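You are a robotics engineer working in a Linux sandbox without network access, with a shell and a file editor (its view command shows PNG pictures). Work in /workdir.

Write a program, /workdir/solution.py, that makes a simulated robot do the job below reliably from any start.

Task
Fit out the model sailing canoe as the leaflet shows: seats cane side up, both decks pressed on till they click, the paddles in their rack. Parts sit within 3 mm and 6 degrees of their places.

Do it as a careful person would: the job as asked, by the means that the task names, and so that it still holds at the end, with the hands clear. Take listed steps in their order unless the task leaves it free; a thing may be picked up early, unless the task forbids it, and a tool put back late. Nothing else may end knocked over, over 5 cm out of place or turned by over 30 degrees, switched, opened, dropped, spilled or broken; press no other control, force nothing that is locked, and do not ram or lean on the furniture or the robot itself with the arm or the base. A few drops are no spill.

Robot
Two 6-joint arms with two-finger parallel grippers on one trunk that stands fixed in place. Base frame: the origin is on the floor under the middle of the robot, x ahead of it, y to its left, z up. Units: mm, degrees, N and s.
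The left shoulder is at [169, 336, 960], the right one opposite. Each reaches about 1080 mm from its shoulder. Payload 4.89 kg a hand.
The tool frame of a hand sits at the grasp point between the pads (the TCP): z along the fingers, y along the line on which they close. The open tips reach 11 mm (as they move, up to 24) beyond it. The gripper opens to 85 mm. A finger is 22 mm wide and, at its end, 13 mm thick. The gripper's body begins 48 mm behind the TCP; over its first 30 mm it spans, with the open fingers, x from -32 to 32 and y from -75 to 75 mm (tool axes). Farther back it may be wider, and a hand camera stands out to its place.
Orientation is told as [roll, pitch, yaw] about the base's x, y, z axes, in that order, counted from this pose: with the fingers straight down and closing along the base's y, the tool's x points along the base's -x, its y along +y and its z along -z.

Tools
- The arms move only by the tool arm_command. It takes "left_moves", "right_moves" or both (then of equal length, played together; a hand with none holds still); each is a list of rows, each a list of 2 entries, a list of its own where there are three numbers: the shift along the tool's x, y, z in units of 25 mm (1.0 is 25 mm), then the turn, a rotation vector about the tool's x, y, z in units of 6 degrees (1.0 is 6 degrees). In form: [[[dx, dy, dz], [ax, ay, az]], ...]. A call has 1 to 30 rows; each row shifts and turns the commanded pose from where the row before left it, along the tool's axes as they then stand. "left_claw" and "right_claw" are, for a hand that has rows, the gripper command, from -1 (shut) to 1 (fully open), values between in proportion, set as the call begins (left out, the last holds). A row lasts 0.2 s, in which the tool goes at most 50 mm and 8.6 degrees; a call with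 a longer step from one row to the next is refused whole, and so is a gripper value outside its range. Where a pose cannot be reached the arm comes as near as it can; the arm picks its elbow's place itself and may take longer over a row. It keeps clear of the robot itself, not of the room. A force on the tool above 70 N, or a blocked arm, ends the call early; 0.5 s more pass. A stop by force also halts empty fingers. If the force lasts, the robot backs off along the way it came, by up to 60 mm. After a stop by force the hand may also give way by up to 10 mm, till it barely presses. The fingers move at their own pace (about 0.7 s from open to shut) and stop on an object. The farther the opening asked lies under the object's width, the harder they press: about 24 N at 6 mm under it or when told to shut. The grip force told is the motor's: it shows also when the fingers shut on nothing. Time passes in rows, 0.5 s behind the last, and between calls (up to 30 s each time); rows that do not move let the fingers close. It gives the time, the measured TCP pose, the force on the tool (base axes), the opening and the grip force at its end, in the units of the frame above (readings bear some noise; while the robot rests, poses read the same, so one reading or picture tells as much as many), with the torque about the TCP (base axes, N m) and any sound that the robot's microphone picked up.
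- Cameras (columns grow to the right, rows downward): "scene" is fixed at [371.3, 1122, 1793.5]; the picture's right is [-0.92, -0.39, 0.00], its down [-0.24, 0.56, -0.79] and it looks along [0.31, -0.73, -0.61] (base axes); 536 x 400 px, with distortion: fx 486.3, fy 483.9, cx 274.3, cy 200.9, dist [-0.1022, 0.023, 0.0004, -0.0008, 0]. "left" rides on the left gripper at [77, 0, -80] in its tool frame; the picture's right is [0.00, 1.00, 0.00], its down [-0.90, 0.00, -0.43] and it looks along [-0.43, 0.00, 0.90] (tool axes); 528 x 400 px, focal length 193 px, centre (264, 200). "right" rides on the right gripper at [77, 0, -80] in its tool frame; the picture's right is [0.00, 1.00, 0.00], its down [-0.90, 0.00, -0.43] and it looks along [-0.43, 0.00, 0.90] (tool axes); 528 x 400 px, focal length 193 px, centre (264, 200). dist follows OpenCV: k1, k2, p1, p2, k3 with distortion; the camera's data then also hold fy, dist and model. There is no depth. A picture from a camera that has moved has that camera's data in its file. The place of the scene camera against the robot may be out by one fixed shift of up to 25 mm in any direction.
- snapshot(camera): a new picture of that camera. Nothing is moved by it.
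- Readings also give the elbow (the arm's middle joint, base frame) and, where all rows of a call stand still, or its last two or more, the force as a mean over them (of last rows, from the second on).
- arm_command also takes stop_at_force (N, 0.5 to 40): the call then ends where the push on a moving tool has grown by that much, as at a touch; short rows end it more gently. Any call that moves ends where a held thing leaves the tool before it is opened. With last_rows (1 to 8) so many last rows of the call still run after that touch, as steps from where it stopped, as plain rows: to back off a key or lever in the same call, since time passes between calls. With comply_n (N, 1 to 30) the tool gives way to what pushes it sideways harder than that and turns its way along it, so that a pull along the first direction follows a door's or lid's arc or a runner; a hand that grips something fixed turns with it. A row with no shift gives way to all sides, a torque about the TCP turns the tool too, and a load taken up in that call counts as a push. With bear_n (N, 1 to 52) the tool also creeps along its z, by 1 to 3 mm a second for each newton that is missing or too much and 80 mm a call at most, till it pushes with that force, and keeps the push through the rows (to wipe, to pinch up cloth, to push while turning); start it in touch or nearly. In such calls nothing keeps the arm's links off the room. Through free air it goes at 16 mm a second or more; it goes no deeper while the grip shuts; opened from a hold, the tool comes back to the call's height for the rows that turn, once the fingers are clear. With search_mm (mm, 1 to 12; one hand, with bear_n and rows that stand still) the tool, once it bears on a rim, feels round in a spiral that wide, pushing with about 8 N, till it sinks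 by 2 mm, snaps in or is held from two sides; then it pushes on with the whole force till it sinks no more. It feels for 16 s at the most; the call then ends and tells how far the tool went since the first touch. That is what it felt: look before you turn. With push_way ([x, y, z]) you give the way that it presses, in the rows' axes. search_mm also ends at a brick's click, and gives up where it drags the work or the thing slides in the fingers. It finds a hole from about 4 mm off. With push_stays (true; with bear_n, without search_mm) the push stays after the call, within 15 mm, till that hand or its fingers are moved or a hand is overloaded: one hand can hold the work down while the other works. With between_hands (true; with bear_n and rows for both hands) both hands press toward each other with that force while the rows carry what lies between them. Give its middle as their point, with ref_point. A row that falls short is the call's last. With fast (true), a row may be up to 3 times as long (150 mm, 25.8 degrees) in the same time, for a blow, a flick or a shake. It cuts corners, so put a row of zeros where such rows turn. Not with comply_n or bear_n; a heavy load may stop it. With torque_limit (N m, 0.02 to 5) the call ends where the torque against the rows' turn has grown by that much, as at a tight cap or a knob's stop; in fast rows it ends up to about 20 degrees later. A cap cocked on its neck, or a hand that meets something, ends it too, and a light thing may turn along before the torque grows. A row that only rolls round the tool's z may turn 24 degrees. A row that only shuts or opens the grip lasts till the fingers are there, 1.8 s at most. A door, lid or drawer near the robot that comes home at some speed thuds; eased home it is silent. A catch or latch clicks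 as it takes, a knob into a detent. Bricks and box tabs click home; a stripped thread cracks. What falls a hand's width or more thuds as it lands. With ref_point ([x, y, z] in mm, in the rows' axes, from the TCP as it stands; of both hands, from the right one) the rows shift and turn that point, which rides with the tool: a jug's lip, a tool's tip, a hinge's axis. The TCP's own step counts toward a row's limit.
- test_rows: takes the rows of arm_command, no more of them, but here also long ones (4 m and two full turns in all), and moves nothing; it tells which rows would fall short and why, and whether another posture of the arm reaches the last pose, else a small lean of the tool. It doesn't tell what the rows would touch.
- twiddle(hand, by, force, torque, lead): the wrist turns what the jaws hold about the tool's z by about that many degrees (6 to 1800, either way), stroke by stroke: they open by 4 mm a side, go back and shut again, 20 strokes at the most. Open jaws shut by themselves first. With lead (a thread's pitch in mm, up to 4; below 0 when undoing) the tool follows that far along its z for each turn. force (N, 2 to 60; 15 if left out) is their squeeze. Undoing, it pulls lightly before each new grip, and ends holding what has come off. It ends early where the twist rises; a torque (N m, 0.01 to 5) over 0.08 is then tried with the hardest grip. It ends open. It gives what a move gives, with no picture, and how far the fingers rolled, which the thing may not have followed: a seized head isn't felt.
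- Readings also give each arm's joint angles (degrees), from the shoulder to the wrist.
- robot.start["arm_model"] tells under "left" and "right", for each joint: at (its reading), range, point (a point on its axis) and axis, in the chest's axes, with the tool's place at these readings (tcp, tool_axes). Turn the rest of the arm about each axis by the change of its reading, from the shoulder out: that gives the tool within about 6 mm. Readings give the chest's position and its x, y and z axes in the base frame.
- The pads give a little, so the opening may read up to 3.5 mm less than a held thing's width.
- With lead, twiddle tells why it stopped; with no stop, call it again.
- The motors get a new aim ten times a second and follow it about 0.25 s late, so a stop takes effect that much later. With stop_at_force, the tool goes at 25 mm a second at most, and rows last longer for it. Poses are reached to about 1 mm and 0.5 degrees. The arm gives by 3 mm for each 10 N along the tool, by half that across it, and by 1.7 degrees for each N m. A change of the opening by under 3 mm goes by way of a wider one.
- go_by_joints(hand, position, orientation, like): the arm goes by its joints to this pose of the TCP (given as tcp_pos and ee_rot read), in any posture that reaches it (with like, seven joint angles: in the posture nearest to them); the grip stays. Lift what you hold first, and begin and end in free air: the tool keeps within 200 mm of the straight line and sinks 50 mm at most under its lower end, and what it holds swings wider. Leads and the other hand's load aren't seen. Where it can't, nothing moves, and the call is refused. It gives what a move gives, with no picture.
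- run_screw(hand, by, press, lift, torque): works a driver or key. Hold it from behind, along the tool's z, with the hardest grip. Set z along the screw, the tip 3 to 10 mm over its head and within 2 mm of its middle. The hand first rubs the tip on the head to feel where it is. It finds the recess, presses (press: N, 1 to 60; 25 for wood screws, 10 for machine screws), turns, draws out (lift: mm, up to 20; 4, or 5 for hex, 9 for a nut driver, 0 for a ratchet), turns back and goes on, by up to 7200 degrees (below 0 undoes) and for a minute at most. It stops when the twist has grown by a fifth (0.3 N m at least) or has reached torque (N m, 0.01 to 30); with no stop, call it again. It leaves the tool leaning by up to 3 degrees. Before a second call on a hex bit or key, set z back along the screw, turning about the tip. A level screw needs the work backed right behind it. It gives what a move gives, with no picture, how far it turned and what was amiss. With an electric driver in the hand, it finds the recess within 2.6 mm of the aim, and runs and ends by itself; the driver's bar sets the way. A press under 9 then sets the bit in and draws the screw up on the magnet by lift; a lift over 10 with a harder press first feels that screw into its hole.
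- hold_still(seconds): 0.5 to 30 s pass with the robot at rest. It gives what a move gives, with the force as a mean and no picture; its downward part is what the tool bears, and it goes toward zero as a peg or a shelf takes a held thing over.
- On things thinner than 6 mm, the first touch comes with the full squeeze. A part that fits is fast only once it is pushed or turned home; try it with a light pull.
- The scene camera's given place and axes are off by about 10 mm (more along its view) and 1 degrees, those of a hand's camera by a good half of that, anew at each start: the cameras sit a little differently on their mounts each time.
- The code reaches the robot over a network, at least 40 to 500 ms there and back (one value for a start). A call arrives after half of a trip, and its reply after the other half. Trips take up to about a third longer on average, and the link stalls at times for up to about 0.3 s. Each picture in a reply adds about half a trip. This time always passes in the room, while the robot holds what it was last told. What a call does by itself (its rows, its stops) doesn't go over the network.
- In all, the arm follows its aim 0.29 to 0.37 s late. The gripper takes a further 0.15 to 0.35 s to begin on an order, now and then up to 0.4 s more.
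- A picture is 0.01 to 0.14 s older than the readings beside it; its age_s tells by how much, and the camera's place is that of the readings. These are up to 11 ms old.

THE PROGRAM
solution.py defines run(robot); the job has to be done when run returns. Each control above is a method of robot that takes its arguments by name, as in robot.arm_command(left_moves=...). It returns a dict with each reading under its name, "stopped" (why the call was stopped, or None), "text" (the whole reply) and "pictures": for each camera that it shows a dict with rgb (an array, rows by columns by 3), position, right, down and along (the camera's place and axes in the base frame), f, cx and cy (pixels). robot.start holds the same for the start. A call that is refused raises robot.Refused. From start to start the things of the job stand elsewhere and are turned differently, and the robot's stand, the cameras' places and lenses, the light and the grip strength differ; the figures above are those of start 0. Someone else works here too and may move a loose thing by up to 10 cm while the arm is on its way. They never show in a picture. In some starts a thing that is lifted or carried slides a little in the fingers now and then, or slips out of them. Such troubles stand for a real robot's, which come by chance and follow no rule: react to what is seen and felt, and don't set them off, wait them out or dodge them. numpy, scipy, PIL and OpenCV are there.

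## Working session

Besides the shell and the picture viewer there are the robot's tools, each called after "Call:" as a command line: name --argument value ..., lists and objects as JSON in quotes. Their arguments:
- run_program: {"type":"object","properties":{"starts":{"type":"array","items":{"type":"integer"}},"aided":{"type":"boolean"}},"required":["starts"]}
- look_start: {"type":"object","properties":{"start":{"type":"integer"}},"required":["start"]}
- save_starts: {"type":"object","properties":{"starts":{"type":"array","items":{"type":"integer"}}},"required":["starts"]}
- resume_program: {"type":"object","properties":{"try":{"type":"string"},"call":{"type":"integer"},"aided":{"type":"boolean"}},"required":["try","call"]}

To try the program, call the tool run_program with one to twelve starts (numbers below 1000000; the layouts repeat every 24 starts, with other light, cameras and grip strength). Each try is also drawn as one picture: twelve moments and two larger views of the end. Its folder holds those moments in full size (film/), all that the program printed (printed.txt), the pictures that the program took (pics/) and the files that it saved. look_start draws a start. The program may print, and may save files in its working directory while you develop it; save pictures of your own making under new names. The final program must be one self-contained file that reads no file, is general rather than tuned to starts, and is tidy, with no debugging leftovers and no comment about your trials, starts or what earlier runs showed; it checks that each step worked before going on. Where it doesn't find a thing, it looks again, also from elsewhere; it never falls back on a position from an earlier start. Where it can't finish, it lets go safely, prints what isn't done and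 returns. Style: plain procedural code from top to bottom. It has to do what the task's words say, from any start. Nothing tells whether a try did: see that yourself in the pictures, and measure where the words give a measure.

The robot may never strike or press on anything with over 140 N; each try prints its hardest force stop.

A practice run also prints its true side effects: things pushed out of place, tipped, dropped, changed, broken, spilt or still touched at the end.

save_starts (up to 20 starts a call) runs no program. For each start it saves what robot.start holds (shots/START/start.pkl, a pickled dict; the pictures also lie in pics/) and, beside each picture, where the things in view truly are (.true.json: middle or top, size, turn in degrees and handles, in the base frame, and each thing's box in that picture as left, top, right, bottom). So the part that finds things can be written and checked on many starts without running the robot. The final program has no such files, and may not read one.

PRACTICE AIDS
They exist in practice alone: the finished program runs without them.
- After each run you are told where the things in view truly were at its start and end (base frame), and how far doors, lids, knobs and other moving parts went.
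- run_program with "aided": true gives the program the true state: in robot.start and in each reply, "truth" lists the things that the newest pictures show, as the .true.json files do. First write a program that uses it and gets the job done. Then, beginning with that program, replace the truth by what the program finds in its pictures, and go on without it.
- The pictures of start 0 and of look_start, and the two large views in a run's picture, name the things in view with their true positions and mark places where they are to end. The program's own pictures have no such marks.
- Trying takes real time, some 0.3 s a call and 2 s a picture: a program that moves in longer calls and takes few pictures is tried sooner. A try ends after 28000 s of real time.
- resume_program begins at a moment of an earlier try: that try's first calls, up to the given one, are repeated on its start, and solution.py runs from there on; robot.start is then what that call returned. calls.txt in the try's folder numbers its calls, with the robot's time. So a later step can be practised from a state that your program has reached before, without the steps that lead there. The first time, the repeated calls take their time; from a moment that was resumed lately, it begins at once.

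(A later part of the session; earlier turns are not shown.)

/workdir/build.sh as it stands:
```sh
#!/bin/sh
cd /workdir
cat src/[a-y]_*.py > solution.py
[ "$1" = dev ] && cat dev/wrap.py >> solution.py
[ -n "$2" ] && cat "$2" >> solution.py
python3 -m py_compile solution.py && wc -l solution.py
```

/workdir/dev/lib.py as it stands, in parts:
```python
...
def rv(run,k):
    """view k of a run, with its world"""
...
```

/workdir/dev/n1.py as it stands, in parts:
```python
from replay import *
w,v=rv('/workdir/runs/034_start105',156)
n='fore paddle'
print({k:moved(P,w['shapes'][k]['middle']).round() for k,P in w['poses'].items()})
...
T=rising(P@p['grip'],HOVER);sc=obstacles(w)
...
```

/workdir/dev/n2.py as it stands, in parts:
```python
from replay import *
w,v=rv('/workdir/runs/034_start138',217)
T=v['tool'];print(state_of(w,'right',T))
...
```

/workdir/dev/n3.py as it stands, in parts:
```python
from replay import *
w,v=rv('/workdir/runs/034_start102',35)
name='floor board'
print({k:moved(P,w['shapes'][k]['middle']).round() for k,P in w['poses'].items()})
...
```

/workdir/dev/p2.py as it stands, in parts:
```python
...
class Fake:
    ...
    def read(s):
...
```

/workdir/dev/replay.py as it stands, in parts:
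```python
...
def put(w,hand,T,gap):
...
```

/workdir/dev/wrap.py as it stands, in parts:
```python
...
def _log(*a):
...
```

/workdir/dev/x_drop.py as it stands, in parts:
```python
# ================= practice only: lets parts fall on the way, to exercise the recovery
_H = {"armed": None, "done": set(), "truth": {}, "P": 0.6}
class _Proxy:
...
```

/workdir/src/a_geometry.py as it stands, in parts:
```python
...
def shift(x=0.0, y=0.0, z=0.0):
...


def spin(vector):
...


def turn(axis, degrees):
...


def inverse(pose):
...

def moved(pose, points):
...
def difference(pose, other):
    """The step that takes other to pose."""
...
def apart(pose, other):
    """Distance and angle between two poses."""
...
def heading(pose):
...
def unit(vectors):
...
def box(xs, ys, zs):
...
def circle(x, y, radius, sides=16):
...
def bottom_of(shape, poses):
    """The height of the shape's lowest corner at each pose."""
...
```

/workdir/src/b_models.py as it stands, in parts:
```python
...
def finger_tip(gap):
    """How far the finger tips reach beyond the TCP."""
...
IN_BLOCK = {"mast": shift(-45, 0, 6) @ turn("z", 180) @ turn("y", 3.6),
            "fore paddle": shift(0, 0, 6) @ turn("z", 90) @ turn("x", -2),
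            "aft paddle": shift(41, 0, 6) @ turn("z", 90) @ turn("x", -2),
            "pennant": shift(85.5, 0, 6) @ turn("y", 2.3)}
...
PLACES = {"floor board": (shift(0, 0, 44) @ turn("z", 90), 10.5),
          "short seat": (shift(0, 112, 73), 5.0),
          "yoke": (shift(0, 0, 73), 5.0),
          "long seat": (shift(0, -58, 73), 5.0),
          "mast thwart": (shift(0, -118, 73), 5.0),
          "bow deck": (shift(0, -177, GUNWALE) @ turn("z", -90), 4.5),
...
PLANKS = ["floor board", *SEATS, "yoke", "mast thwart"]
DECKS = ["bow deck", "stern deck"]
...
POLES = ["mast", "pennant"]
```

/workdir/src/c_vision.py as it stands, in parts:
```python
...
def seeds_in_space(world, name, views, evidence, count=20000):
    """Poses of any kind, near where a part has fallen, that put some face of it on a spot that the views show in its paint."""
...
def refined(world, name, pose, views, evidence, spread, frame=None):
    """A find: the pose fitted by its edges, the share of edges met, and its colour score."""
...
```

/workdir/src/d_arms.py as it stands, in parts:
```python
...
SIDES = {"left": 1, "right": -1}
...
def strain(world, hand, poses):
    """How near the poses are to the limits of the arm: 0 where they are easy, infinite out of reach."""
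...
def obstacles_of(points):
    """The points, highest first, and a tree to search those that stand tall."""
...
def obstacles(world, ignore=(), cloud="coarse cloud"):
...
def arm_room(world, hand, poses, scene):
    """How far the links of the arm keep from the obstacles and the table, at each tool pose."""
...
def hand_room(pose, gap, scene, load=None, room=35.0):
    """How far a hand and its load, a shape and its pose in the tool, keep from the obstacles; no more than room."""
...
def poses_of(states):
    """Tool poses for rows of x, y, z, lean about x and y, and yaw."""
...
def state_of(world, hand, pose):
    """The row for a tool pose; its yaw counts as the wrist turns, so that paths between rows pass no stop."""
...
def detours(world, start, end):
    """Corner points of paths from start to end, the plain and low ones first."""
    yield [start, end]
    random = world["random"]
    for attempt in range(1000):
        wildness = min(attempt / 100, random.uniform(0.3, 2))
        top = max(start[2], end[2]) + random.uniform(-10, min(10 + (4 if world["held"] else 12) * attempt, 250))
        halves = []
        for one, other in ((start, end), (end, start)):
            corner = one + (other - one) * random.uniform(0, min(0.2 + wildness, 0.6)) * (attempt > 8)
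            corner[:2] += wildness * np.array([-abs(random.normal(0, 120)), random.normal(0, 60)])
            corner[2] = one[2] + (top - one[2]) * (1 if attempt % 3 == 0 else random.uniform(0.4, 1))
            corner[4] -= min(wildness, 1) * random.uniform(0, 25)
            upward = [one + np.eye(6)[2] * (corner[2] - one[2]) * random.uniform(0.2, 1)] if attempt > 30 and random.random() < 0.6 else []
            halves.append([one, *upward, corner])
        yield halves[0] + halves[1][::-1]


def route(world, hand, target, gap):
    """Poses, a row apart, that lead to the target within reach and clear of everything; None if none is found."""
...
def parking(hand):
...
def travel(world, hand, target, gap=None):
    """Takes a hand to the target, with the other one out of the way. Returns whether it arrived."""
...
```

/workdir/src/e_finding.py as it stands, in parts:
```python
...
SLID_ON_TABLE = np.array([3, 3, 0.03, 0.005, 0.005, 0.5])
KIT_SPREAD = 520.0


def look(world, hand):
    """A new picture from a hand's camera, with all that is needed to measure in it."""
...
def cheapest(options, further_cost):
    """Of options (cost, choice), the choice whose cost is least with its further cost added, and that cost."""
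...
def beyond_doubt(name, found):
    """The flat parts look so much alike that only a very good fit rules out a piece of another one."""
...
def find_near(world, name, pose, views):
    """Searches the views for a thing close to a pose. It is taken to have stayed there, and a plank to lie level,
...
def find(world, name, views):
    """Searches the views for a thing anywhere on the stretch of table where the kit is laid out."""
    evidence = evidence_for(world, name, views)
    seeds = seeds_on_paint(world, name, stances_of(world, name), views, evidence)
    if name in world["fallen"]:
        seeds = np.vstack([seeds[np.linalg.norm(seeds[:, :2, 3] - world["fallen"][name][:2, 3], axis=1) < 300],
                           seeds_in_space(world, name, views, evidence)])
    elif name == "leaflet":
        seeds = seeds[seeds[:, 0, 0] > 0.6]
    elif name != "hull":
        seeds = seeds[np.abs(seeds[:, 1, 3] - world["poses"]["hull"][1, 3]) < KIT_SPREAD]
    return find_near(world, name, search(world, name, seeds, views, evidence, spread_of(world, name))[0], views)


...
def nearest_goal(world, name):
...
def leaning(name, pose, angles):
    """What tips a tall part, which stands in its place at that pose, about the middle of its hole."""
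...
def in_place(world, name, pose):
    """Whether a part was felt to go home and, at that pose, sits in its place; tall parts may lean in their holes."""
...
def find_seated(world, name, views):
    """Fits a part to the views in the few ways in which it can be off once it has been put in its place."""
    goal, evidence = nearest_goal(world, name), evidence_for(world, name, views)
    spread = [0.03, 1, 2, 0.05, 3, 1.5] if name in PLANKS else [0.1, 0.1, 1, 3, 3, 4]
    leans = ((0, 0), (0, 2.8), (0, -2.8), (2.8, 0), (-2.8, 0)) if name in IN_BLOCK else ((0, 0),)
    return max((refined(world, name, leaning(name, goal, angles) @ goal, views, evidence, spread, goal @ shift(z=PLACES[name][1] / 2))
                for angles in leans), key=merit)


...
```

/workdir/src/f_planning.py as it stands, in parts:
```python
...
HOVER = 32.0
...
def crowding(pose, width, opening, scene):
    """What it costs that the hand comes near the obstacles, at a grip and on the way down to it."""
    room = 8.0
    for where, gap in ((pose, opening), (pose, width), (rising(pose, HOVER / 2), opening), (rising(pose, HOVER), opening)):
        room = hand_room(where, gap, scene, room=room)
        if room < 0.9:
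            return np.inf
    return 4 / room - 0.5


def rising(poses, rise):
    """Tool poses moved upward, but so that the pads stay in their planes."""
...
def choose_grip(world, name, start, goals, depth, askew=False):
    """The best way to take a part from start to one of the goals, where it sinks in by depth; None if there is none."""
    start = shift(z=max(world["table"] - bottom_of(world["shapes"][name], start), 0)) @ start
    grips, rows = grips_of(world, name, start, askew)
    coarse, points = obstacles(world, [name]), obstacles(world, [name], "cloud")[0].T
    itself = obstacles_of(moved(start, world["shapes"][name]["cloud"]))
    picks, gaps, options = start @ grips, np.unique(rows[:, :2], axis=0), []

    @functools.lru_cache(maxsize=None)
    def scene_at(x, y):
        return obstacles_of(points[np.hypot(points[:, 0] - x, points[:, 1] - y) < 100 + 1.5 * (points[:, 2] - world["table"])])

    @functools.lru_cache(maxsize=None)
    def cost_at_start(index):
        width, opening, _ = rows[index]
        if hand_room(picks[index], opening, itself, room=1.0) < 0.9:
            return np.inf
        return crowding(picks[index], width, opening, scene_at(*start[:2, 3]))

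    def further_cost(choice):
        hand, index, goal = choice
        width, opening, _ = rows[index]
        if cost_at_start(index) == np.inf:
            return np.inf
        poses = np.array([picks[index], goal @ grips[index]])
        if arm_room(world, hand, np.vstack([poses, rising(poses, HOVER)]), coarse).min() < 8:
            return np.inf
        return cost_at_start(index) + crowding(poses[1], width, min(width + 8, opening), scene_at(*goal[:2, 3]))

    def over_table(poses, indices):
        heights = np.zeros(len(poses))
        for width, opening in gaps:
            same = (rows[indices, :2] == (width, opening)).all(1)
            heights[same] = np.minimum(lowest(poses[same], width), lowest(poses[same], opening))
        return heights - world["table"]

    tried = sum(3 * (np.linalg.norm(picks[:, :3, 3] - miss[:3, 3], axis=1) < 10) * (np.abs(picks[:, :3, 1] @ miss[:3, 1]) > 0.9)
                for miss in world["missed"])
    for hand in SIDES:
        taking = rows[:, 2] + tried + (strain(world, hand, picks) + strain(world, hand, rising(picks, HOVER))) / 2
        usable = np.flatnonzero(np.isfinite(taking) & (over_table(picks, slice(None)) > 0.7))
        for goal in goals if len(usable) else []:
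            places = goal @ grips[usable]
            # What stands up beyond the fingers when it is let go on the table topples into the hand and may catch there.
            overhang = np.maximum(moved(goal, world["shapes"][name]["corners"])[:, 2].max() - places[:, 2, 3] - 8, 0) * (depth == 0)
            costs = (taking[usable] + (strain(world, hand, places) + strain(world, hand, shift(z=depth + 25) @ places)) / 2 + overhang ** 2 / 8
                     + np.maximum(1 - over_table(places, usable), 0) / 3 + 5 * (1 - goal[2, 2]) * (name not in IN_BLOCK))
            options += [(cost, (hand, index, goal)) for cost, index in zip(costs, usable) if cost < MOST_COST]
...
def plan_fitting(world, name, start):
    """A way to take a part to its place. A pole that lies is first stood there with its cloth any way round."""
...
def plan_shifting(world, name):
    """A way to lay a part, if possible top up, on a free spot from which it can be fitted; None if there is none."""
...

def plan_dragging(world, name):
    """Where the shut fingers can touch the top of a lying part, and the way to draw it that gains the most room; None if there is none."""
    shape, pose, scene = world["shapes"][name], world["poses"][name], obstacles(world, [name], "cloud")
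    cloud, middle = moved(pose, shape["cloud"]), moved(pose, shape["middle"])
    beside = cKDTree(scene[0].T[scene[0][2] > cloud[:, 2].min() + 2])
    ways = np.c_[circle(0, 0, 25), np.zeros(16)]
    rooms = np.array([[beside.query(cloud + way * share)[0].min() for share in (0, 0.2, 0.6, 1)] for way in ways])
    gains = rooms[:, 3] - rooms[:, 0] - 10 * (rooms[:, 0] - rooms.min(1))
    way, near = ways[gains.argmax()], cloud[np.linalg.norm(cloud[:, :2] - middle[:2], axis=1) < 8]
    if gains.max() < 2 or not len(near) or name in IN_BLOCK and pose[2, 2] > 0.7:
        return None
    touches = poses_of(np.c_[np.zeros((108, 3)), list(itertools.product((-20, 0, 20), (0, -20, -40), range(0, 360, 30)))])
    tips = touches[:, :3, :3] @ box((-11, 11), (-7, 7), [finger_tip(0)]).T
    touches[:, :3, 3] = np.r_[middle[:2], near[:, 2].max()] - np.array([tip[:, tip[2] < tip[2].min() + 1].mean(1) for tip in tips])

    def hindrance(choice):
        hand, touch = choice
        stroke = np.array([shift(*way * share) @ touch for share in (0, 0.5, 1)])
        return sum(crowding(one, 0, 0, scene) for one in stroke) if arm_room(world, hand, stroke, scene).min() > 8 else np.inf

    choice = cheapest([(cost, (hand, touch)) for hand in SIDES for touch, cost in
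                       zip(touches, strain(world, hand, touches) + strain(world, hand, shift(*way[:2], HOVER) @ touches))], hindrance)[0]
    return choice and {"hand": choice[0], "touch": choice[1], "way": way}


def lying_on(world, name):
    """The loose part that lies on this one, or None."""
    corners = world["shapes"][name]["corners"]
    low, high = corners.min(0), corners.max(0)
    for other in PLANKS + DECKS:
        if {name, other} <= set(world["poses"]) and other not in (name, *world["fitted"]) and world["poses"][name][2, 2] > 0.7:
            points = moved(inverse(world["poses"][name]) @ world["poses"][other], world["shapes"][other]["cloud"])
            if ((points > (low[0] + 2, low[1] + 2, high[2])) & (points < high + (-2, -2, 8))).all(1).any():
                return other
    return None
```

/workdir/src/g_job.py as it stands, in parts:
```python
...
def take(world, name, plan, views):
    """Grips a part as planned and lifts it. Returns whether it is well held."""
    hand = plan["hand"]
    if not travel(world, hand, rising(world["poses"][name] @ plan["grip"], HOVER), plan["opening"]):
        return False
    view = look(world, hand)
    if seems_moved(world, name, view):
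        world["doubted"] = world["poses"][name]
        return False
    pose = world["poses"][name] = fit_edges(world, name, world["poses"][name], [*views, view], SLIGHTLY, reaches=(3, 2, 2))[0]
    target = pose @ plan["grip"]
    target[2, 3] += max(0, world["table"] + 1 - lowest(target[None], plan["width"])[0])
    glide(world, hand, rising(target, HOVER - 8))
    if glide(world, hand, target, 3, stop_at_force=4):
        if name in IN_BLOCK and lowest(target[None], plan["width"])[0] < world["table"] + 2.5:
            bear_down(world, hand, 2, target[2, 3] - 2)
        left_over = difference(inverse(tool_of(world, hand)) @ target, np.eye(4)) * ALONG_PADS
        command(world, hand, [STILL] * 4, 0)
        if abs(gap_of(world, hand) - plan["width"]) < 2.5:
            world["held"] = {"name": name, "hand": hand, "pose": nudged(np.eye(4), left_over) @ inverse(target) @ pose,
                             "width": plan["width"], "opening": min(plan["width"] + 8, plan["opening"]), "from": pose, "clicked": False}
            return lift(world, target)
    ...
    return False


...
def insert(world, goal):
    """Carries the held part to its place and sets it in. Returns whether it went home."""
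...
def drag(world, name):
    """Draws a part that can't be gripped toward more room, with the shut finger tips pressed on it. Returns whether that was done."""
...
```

View /tmp/a.png

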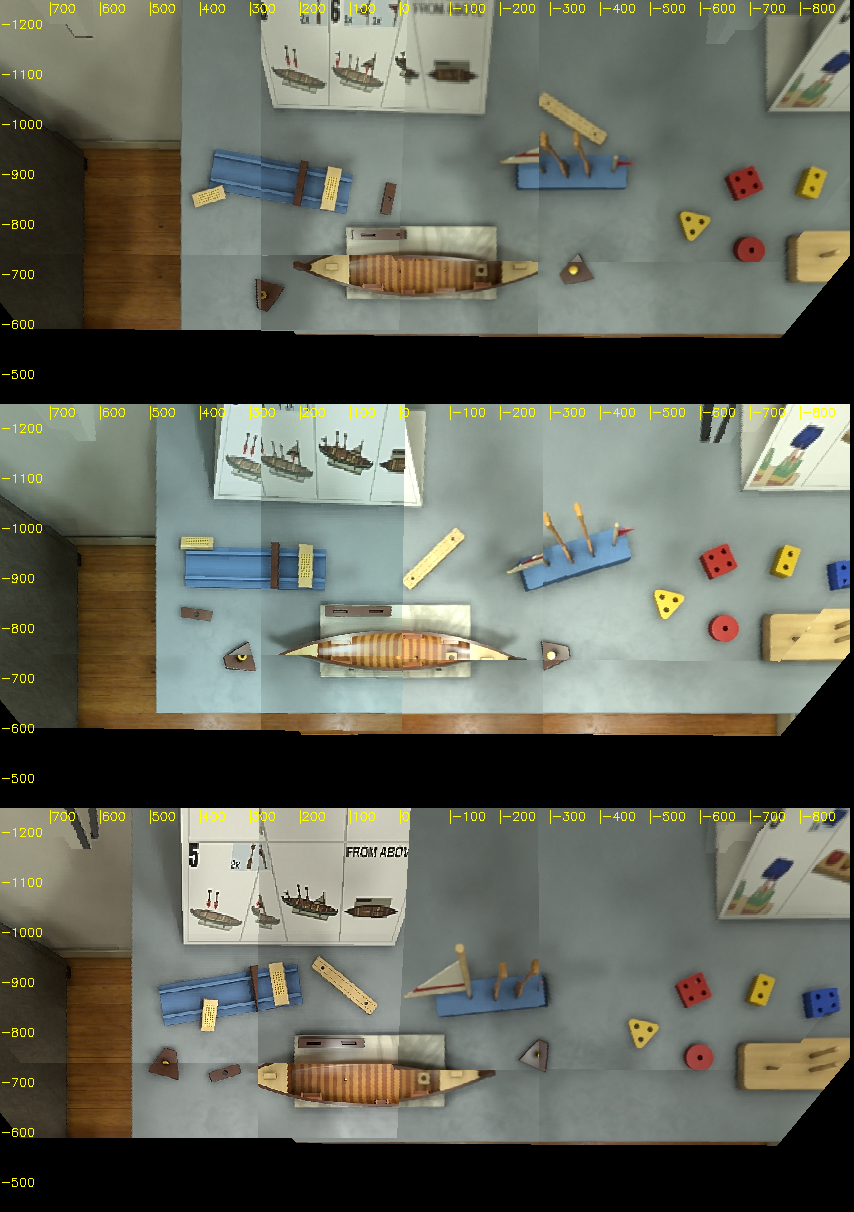

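```bash
cd /workdir && cp -r src old/src_034 && export OMP_NUM_THREADS=1 OPENBLAS_NUM_THREADS=1 && python3 - <<'E'
import sys,re
sys.path.insert(0,'dev'); from ed import sub
sub('f_planning.py',
('''    room = 8.0
    for where, gap in ((pose, opening), (pose, width), (rising(pose, HOVER / 2), opening), (rising(pose, HOVER), opening)):
        room = hand_room(where, gap, scene, room=room)
''','''    room, (x, y, _) = 8.0, np.float32(moved(pose, (0, 0, -90)))
    near = [scene[0][:, (scene[0][0] - x) ** 2 + (scene[0][1] - y) ** 2 < 145 ** 2]]
    for where, gap in ((pose, opening), (pose, width), (rising(pose, HOVER / 2), opening), (rising(pose, HOVER), opening)):
        room = hand_room(where, gap, near, room=room)
'''),
('''    coarse, points = obstacles(world, [name]), obstacles(world, [name], "cloud")[0].T
''','''    coarse, fine = obstacles(world, [name]), obstacles(world, [name], "cloud")
'''),
('''    @functools.lru_cache(maxsize=None)
    def scene_at(x, y):
        return obstacles_of(points[np.hypot(points[:, 0] - x, points[:, 1] - y) < 100 + 1.5 * (points[:, 2] - world["table"])])

''',''),
('''width, opening, scene_at(*start[:2, 3]))''','''width, opening, fine)'''),
('''min(width + 8, opening), scene_at(*goal[:2, 3]))''','''min(width + 8, opening), fine)'''),
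('''    tried = sum(3 * (np.linalg.norm(picks[:, :3, 3] - miss[:3, 3], axis=1) < 10) * (np.abs(picks[:, :3, 1] @ miss[:3, 1]) > 0.9)
                for miss in world["missed"])
''','''    misses = sum((np.linalg.norm(picks[:, :3, 3] - miss[:3, 3], axis=1) < 10) * (np.abs(picks[:, :3, 1] @ miss[:3, 1]) > 0.9)
                 for miss in world["missed"])
'''),
('''rows[:, 2] + tried + (strain''','''rows[:, 2] + 3 * misses ** 4 + (strain'''),
)
s=open('src/f_planning.py').read()
a=s.index('def plan_dragging');b=s.index('def lying_on')
s=s[:a]+'''def ways_to_drag(world, name, scene):
    """Ways to draw a lying part that meet nothing and don't lead toward the table's edge, the best first:
    those that end where it can be gripped, then short ones that at least gain room."""
    pose, cloud = world["poses"][name], moved(world["poses"][name], world["shapes"][name]["cloud"])
    beside, options = cKDTree(scene[0].T[scene[0][2] > cloud[:, 2].min() + 2]), []
    for length in (25, 60, 120) if cloud[:, 2].min() < world["table"] + 3 else (25,):
        for way in np.c_[circle(0, 0, length), np.zeros(16)]:
            rooms = [beside.query(cloud + way * share, distance_upper_bound=80)[0].min() for share in np.linspace(0, 1, length // 5)]
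            places = moved(inverse(world["poses"]["hull"]), [cloud.mean(0), cloud.mean(0) + way])[:, :2]
            astray = np.maximum(np.abs(places - (170, 0)) - (230, 420), 0).sum(1)
            if astray[1] <= astray[0] and min(rooms) > min(rooms[0], 8) - 0.7:
                plan = choose_grip(world, name, shift(*way) @ pose, [shift(*way) @ pose], 0)
                if plan or length == 25 and rooms[-1] > rooms[0] + 2:
                    options.append((plan["cost"] + length / 40 if plan else 200 - min(rooms[-1], 80), way))
    return [way for _, way in sorted(options, key=lambda option: option[0])]


def touches_on(world, name, way):
    """Tool poses in which the shut fingers touch the top of a part, at its middle or ahead of that on its way."""
    shape, pose, touches = world["shapes"][name], world["poses"][name], []
    cloud = moved(pose, shape["cloud"])
    tools = poses_of([(0, 0, 0, *angles) for angles in itertools.product((-30, -15, 0, 15, 30), (0, -10, -20, -40), range(0, 360, 30))])
    tips = tools[:, :3, :3] @ box((-11, 11), (-7, 7), [finger_tip(0)]).T
    tools[:, :3, 3] = [-tip[:, tip[2] < tip[2].min() + 1].mean(1) for tip in tips]
    for ahead in (0, 25, 50):
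        spot = (moved(pose, shape["middle"]) + ahead * unit(way))[:2]
        distances = np.linalg.norm(cloud[:, :2] - spot, axis=1)
        if distances.min() < (2 if ahead else 8):
            touches += list(shift(*spot, cloud[distances < 8, 2].max()) @ tools)
    return np.array(touches).reshape(-1, 4, 4)


def plan_dragging(world, name):
    """A hand, its pose on top of a lying part and the way to draw that; None if there is none."""
    scene = obstacles(world, [name], "cloud")

    def hindrance(choice):
        stroke, cost = np.array([shift(*choice["way"] * share) @ choice["touch"] for share in np.linspace(0, 1, 7)]), 0
        for pose in stroke:
            cost = max(cost, crowding(pose, 0, 0, scene))
            if cost == np.inf:
                return cost
        return 3 * cost if arm_room(world, choice["hand"], stroke, scene).min() > 8 else np.inf

    for way in [] if name in IN_BLOCK and world["poses"][name][2, 2] > 0.7 else ways_to_drag(world, name, scene):
        touches = touches_on(world, name, way)
        plan = len(touches) and cheapest([(cost, {"hand": hand, "touch": touch, "way": way}) for hand in SIDES for touch, cost in zip(
            touches, strain(world, hand, shift(z=HOVER) @ touches) + strain(world, hand, shift(*way[:2], HOVER) @ touches))], hindrance)[0]
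        if plan:
            return plan
    return None


'''+s[b:]
open('src/f_planning.py','w').write(s)
sub('d_arms.py',('''            upward = [one + np.eye(6)[2] * (corner[2] - one[2]) * random.uniform(0.2, 1)] if attempt > 30 and random.random() < 0.6 else []
            halves.append([one, *upward, corner])
''','''            out = spin([*one[3:5] * random.choice((0, 0.5, 1, 1.5)), 0])[:3, 2] * (corner[2] - one[2]) * random.uniform(0.2, 1)
            halves.append([one, one + (*out, 0, 0, 0), corner] if attempt > 30 and random.random() < 0.7 else [one, corner])
'''))
sub('g_job.py',('''    if not travel(world, hand, rising(world["poses"][name] @ plan["grip"], HOVER), plan["opening"]):
        return False
    view = look(world, hand)
''','''    if not travel(world, hand, rising(world["poses"][name] @ plan["grip"], HOVER), plan["opening"]):
        world["missed"].append(world["poses"][name] @ plan["grip"])
        return False
    view = look(world, hand)
'''))
sub('e_finding.py',('''    """Fits a part to the views in the few ways in which it can be off once it has been put in its place."""
''','''    """Fits a part to the views in the few ways in which it can be off once it has been put in its place.

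    A pole may also have been stood there with its cloth another way round.
    """
'''),
('''    return max((refined(world, name, leaning(name, goal, angles) @ goal, views, evidence, spread, goal @ shift(z=PLACES[name][1] / 2))
                for angles in leans), key=merit)
''','''    starts = [leaning(name, goal, angles) @ goal for angles in leans]
    if name in POLES and apart(world["poses"][name], goal)[1] > 12:
        starts = [start @ turn("z", heading(world["poses"][name]) - heading(goal)) for start in starts]
    return max((refined(world, name, start, views, evidence, spread, goal @ shift(z=PLACES[name][1] / 2)) for start in starts), key=merit)
'''))
E
cd dev; python3 n1.py | tail -1; cat > n5.py <<'E'
from replay import *
def show(w,name):
    for h in SIDES: put(w,h,parking(h),26)
    t=time.time();p=plan_fitting(w,name,w['poses'][name]);print(name,'fit',p and (p['hand'],round(p['cost'],1),state_of(w,p['hand'],w['poses'][name]@p['grip'])),round(time.time()-t,1))
    t=time.time();p=plan_shifting(w,name);print('  shift',p and (p['hand'],round(p['cost'],1),state_of(w,p['hand'],w['poses'][name]@p['grip']),p['goal'][:3,3]),round(time.time()-t,1))
    t=time.time();p=plan_dragging(w,name);print('  drag',p and (p['hand'],state_of(w,p['hand'],p['touch']),p['way'],route(w,p['hand'],shift(z=HOVER)@p['touch'],1) is not None),round(time.time()-t,1))
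w,v=rv('/workdir/runs/034_start102',35);show(w,'floor board')
w,v=rv('/workdir/runs/034_start138',217);w['missed']=[];show(w,'mast')
w,v=rv('/workdir/runs/034_start139',129);show(w,'fore paddle')
w,v=rv('/workdir/runs/034_start105',147);show(w,'fore paddle')
w,v=rv('/workdir/runs/034_start139',319);vs=[rv('/workdir/runs/034_start139',k)[1] for k in (318,319)]
f=find_seated(w,'pennant',vs);print(difference(f[0],nearest_goal(w,'pennant')),f[1:],in_place(w,'pennant',f[0]))
f=find_near(w,'pennant',w['poses']['pennant'],vs);print(difference(f[0],nearest_goal(w,'pennant')),f[1:],beyond_doubt('pennant',f));w['poses']['pennant']=f[0]
for h in SIDES: put(w,h,parking(h),26)
p=plan_fitting(w,'pennant',f[0]);print(p and (p['hand'],p['cost'],state_of(w,p['hand'],f[0]@p['grip']),state_of(w,p['hand'],p['goal']@p['grip'])))
E
python3 n5.py
```

```text
True 0.48995447158813477
floor board fit None 1.1
  shift None 35.9
  drag ('right', array([ 964.66, -371.03,  774.13,   30.  ,   -0.  ,    0.  ]), array([ -23.41, -117.69,    0.  ]), True) 28.9
mast fit None 1.3
  shift ('right', np.float64(1.2), array([ 808.28, -173.55,  766.04,    0.03,   -0.06,   29.89]), array([1004.94,   14.48,  744.35])) 0.8
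  drag ('right', array([858.87, -88.28, 770.31,  -0.  , -10.  ,  90.  ]), array([24.52,  4.88,  0.  ]), True) 5.3
fore paddle fit None 0.1
  shift None 6.9
  drag ('right', array([ 975.22, -331.5 ,  782.95,   15.  ,  -10.  , -120.  ]), array([  4.88, -24.52,   0.  ]), True) 9.8
fore paddle fit None 0.3
  shift None 47.2
  drag ('left', array([818.53,  74.12, 773.12,   0.  , -10.  ,   0.  ]), array([ 20.79, -13.89,   0.  ]), True) 9.0
[  -0.27    0.12   -0.43   -1.58    2.38 -121.85] (np.float64(0.7450453707116812), np.float64(0.43679917116736516)) False
[  -0.08    0.22   -0.36   -1.39    2.35 -121.9 ] (np.float64(0.7602559143580992), np.float64(0.40025382063719345)) True
('left', np.float64(0.0013848295701476654), array([ 701.19,  135.88,  909.61,    1.12,    1.93, -122.04]), array([698.32, 137.34, 910.04,   0.01,  -0.01,  -0.12]))
```

```bash
cd /workdir && python3 - <<'E'
import sys
sys.path.insert(0,'dev'); from ed import sub
sub('e_finding.py',('''                           seeds_in_space(world, name, views, evidence)])
''','''                           seeds_in_space(world, name, views, evidence)])
        seeds = seeds[seeds[:, 0] @ (*world["shapes"][name]["middle"], 1) > world["poses"]["hull"][0, 3] - TABLE_MARGIN]
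'''),('''KIT_SPREAD = 520.0
''','''# How far from the hull the kit is spread out along the table, and how much table there is between the hull and the robot.
KIT_SPREAD, TABLE_MARGIN = 520.0, 112.0
'''))
E
grep -n "def seeds_in_space" -A26 src/c_vision.py; grep -n "def seeds_on_paint" -A26 src/c_vision.py;  grep -n "^def search" -A22 src/c_vision.py; awk '$2>158 && $2<206' runs/034_start102/calls.txt; ./build.sh dev
```

```text
271:def seeds_in_space(world, name, views, evidence, count=20000):
272-    """Poses of any kind, near where a part has fallen, that put some face of it on a spot that the views show in its paint."""
273-    random, shape = world["random"], world["shapes"][name]
274-    paint, faces = main_paint(shape)
275-    spots = np.r_[moved(world["fallen"][name], shape["middle"])[:2], world["table"]] + np.c_[
276-        random.normal(0, 50 + shape["radius"] / 2, (400000, 2)), np.abs(random.normal(0, 70, 400000))]
277-    votes = sum(sample(np.float32(maps[paint]), project(world, view, spots)[0]) for view, (maps, _) in zip(views, evidence))
278-    spots = thinned(spots[np.argsort(-votes)[:300]], 5.0)
279-    poses = np.tile(np.eye(4), (count, 1, 1))
280-    poses[:, :3, :3] = Rotation.from_quat(random.normal(size=(count, 4))).as_matrix()
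281-    poses[:, :3, 3] = random.choice(spots, count) - np.einsum("nij,nj->ni", poses[:, :3, :3], random.choice(faces, count))
282-    return poses[bottom_of(shape, poses) > world["table"] - 8]
283-
284-
285-def seeds_on_paint(world, name, stances, views, evidence, count=4000):
286-    """Random poses, each in one of the stances over the table, that put some face of the thing on a patch of its paint."""
287-    random, shape = world["random"], world["shapes"][name]
288-    paint, faces = main_paint(shape)
289-    rays, eyes, chances = [], [], []
290-    for view, (maps, _) in zip(views, evidence):
291-        camera = camera_of(world, view)
292-        mask = cv2.morphologyEx(np.uint8(maps[paint] > 38), cv2.MORPH_OPEN, np.ones((2, 2)))
293-        _, patches, statistics, _ = cv2.connectedComponentsWithStats(mask)
294-        pixels = np.argwhere(mask)[:, ::-1]
295-        rays.append(np.c_[(pixels - view["centre"]) / view["f"], np.ones(len(pixels))] @ camera[:3, :3].T)
296-        eyes.append(np.tile(camera[:3, 3], (len(pixels), 1)))
297-        chances.append(1 / np.maximum(statistics[patches[mask > 0], cv2.CC_STAT_AREA], 0.15 * shape["radius"] ** 2))
285:def seeds_on_paint(world, name, stances, views, evidence, count=4000):
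286-    """Random poses, each in one of the stances over the table, that put some face of the thing on a patch of its paint."""
287-    random, shape = world["random"], world["shapes"][name]
288-    paint, faces = main_paint(shape)
289-    rays, eyes, chances = [], [], []
290-    for view, (maps, _) in zip(views, evidence):
291-        camera = camera_of(world, view)
292-        mask = cv2.morphologyEx(np.uint8(maps[paint] > 38), cv2.MORPH_OPEN, np.ones((2, 2)))
293-        _, patches, statistics, _ = cv2.connectedComponentsWithStats(mask)
294-        pixels = np.argwhere(mask)[:, ::-1]
295-        rays.append(np.c_[(pixels - view["centre"]) / view["f"], np.ones(len(pixels))] @ camera[:3, :3].T)
296-        eyes.append(np.tile(camera[:3, 3], (len(pixels), 1)))
297-        chances.append(1 / np.maximum(statistics[patches[mask > 0], cv2.CC_STAT_AREA], 0.15 * shape["radius"] ** 2))
298-    rays, eyes, chances = np.vstack(rays), np.vstack(eyes), np.concatenate(chances)
299-    rays /= np.minimum(rays[:, 2:], -0.05)
300-    on_table = (eyes + rays * (world["table"] - eyes[:, 2:]))[:, :2]
301-    chances *= ((on_table > WORK_AREA[0]) & (on_table < WORK_AREA[1] + (2 * shape["radius"], 0))).all(1)
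302-    if not chances.any():
303-        return np.zeros((0, 4, 4))
304-    chosen = random.choice(len(rays), count, p=chances / chances.sum())
305-    poses = np.tile(shift(z=world["table"]), (count, 1, 1))
306-    poses[:, :3, :3] = Rotation.from_euler("z", random.uniform(0, 2 * np.pi, (count, 1))).as_matrix()
307-    poses = poses @ random.choice(stances, count)
308-    spots = np.einsum("nij,nj->ni", poses[:, :3, :3], random.choice(faces, count)) + poses[:, :3, 3]
309-    poses[:, :2, 3] += (eyes[chosen] + rays[chosen] * (spots[:, 2:] - eyes[chosen, 2:]) - spots)[:, :2]
310-    return poses[((poses[:, :2, 3] > WORK_AREA[0]) & (poses[:, :2, 3] < WORK_AREA[1])).all(1)]
311-
324:def search(world, name, seeds, views, evidence, spread, frame=None, keep=(16, 4)):
325-    """Improves the most promising seeds by colour, then by edges, and returns the best find."""
326-    if not len(seeds):
327-        return np.eye(4), 0.0, 0.0
328-    poses, scores = seeds, colour_scores(world, name, seeds, views, evidence)
329-    for count, scales in zip(keep, ((1, 1, 1, 0.7, 0.7, 0.5), (0.7, 0.5, 0.5, 0.35, 0.35, 0.25, 0.25, 0.15))):
330-        poses = best_distinct(poses, scores, count, world["shapes"][name]["radius"] / 4, 20)
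331-        for scale in scales:
332-            tries = scattered(world, np.repeat(poses, 30, 0), scale * np.array(spread), frame)
333-            tries[::30] = poses
334-            scores = colour_scores(world, name, tries, views, evidence).reshape(-1, 30)
335-            poses, scores = tries[np.arange(len(poses)) * 30 + scores.argmax(1)], scores.max(1)
336-    return max((refined(world, name, pose, views, evidence, spread, frame) for pose in poses[scores >= scores.max() - 0.2]), key=merit)
53 161.1 s arm_command
54 167.1 s arm_command
55 174.8 s arm_command
56 178.1 s arm_command
57 178.2 s snapshot
58 180.7 s arm_command
59 180.8 s snapshot
60 184.1 s arm_command
61 184.2 s snapshot
62 186.7 s arm_command
63 186.8 s snapshot
64 191.6 s arm_command
65 194.9 s arm_command
66 195.1 s snapshot
67 197.6 s arm_command
68 197.7 s snapshot
69 201.0 s arm_command
70 201.1 s snapshot
71 203.5 s arm_command
72 203.6 s snapshot
2097 solution.py
```

Call:
resume_program --try "034_start102" --call 56

```text
start 102: the program ran to its end; ended at 1182 s after 432 calls; force stops 0; side effects: none; picture: runs/035_start102/film.png
truly, at the start (base frame, mm): short seat middle [854.0, 385.0, 748.0], turned -163.0 degrees; carrying yoke middle [876.0, 196.0, 760.0], turned -100.0 degrees; long seat middle [866.0, 139.0, 760.0], turned -100.0 degrees; mast thwart middle [850.0, 26.0, 744.0], turned -101.0 degrees; floor board middle [1006.0, -345.0, 744.0], turned 56.0 degrees; mast middle [897.0, -240.0, 838.0], turned -90.0 degrees; pennant middle [899.0, -442.0, 783.0], turned 90.0 degrees; paddle middle [898.0, -338.0, 811.0], turned 0.0 degrees; paddle middle [898.0, -379.0, 811.0], turned 0.0 degrees; bow deck middle [703.0, -349.0, 752.0], turned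 121.0 degrees; stern deck middle [655.0, 268.0, 752.0], turned -16.0 degrees; canoe hull middle [722.0, -40.0, 789.0], turned -90.0 degrees; parts block middle [898.0, -340.0, 751.0], turned -90.0 degrees
truly, at the end (base frame, mm): short seat middle [698.0, 72.0, 813.0], turned 90.0 degrees; carrying yoke middle [698.0, -40.0, 813.0], turned -90.0 degrees; long seat middle [698.0, -98.0, 813.0], turned -90.0 degrees; mast thwart middle [698.0, -158.0, 813.0], turned -90.0 degrees; floor board middle [698.0, -40.0, 784.0], turned 90.0 degrees; mast middle [698.0, -104.0, 872.0], turned -90.0 degrees; pennant middle [698.0, 154.0, 860.0], turned -89.0 degrees; paddle middle [781.0, 8.0, 826.0], turned -90.0 degrees; paddle middle [780.0, 72.0, 826.0], turned 90.0 degrees; bow deck middle [698.0, -219.0, 826.0], turned -90.0 degrees; stern deck middle [698.0, 139.0, 826.0], turned -92.0 degrees
The canoe is fitted out.
```

```bash
cd /workdir; grep -E '\*\*|   !|plan|=====|take|insert|set down|near floor' runs/035_start102/log.txt | cut -c1-220 | head -24;  grep -E '\*\*|   !' runs/035_start102/log.txt | cut -c1-200 | tail -n +3 | head
```

```text
[ 251  226 p16] near floor board [ 997.  -339.2  744.5] hd -133 tilt 0 moved 0.1/3.1 met 0.83 col 0.90 [0, 1, 2, 3]
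[ 308  285 p19] near floor board [ 996.7 -338.2  745.3] hd -133 tilt 0 moved 1.2/0.5 met 0.82 col 0.85 [16, 17, 18]
[ 308  285 p19] plan floor board ('right', 'cost 2.7 w 26 open 38', array([ 995.2, -339.6,  768.9,    8.4,   -8.4,   47.1]), 'to', array([698.2, -42. , 808. ,  12. ,  -0. ,  89.9]), 'tip 0')
[ 327  304 p22] take floor board gap 25.9
[ 361  353 p25] insert
[ 370  363 p27] ===== floor board
[ 394  386 p30] plan short seat ('left', 'cost 0.9 w 26 open 38', array([849.1, 390. , 767.9,  -0.9, -10.7, 106.5]), 'to', array([703.9,  72. , 834.4,   0. ,  -0. ,  -0.1]), 'tip 0')
[ 415  406 p33] take short seat gap 26.1
[ 433  430 p36] insert
[ 439  437 p38] ===== short seat
[ 453  450 p41] plan yoke ('left', 'cost -0.2 w 14 open 26', array([876.9, 196.1, 779. ,   0.2,   0. , -10.4]), 'to', array([698.2, -39.9, 832.1,   0. ,  -0. ,  -0.1]), 'tip 0')
[ 466  463 p44] take yoke gap 14.0
[ 490  492 p47] insert
[ 496  499 p49] ===== yoke
[ 510  514 p52] plan long seat ('left', 'cost -0.2 w 26 open 38', array([866.5, 139.2, 778.7,   0.1,   0.2, -10.6]), 'to', array([698.1, -97.9, 831.6,   0. ,  -0. ,  -0.1]), 'tip 0')
[ 523  528 p55] take long seat gap 26.0
[ 544  560 p58] insert
[ 550  568 p60] ===== long seat
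[ 574  593 p63] plan mast thwart ('left', 'cost 0.6 w 20 open 32', array([850.2,  25.8, 765.9,   0. ,   0.1, -11.2]), 'to', array([ 698.1, -157.9,  834.6,    0. ,   -0. ,   -0.1]), 'tip 0')
[ 596  619 p66] take mast thwart gap 19.9
[ 618  657 p69] insert
[ 624  665 p71] ===== mast thwart
[ 639  679 p73] plan bow deck ('right', 'cost 0.1 w 16 open 28', array([ 704. , -349.8,  774.4,   -0.5,   -0.1,  -59.4]), 'to', array([ 698. , -216.9,  848.5,    0. ,   -0. ,   89.9]), 'tip 0')
[ 652  696 p76] take bow deck gap 15.5
[ 946 1038 p109] ** stood upright fore paddle
[1121 1251 p131] ** not home share 0.78/357
```

```bash
cd /workdir && sed 's/"P": 0.6/"P": 0.17/' dev/x_drop.py > dev/x_drop3.py && cat >> dev/x_drop3.py <<'E'
_move0, _ways0 = move_part, ways_to_drag
_H["dragged"], _H["long"] = set(), False
def ways_to_drag(world, name, scene):
    ways = _ways0(world, name, scene)
    return [w for w in ways if np.linalg.norm(w) > _H["long"]]
def move_part(world, name, views):
    if name in PLANKS + DECKS and name not in _H["dragged"] and name not in world["fallen"] and bottom_of(world["shapes"][name], world["poses"][name]) < world["table"] + 2 and world["poses"][name][2, 2] > 0.99:
        _H["dragged"].add(name)
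        if _H["R"].random() < (0.6 if name == "floor board" else 0.2):
            _H["long"] = _H["R"].choice((50, 100))
            _log("** HARNESS drags", name, "from", world["poses"][name][:3, 3], round(heading(world["poses"][name])))
            r = drag(world, name)
            _H["long"] = False
            _log("** HARNESS dragged", r, "expects", world["poses"][name][:3, 3])
            if r: return r
    return _move0(world, name, views)
E
./build.sh dev dev/x_drop3.py
```

```text
2152 solution.py
```

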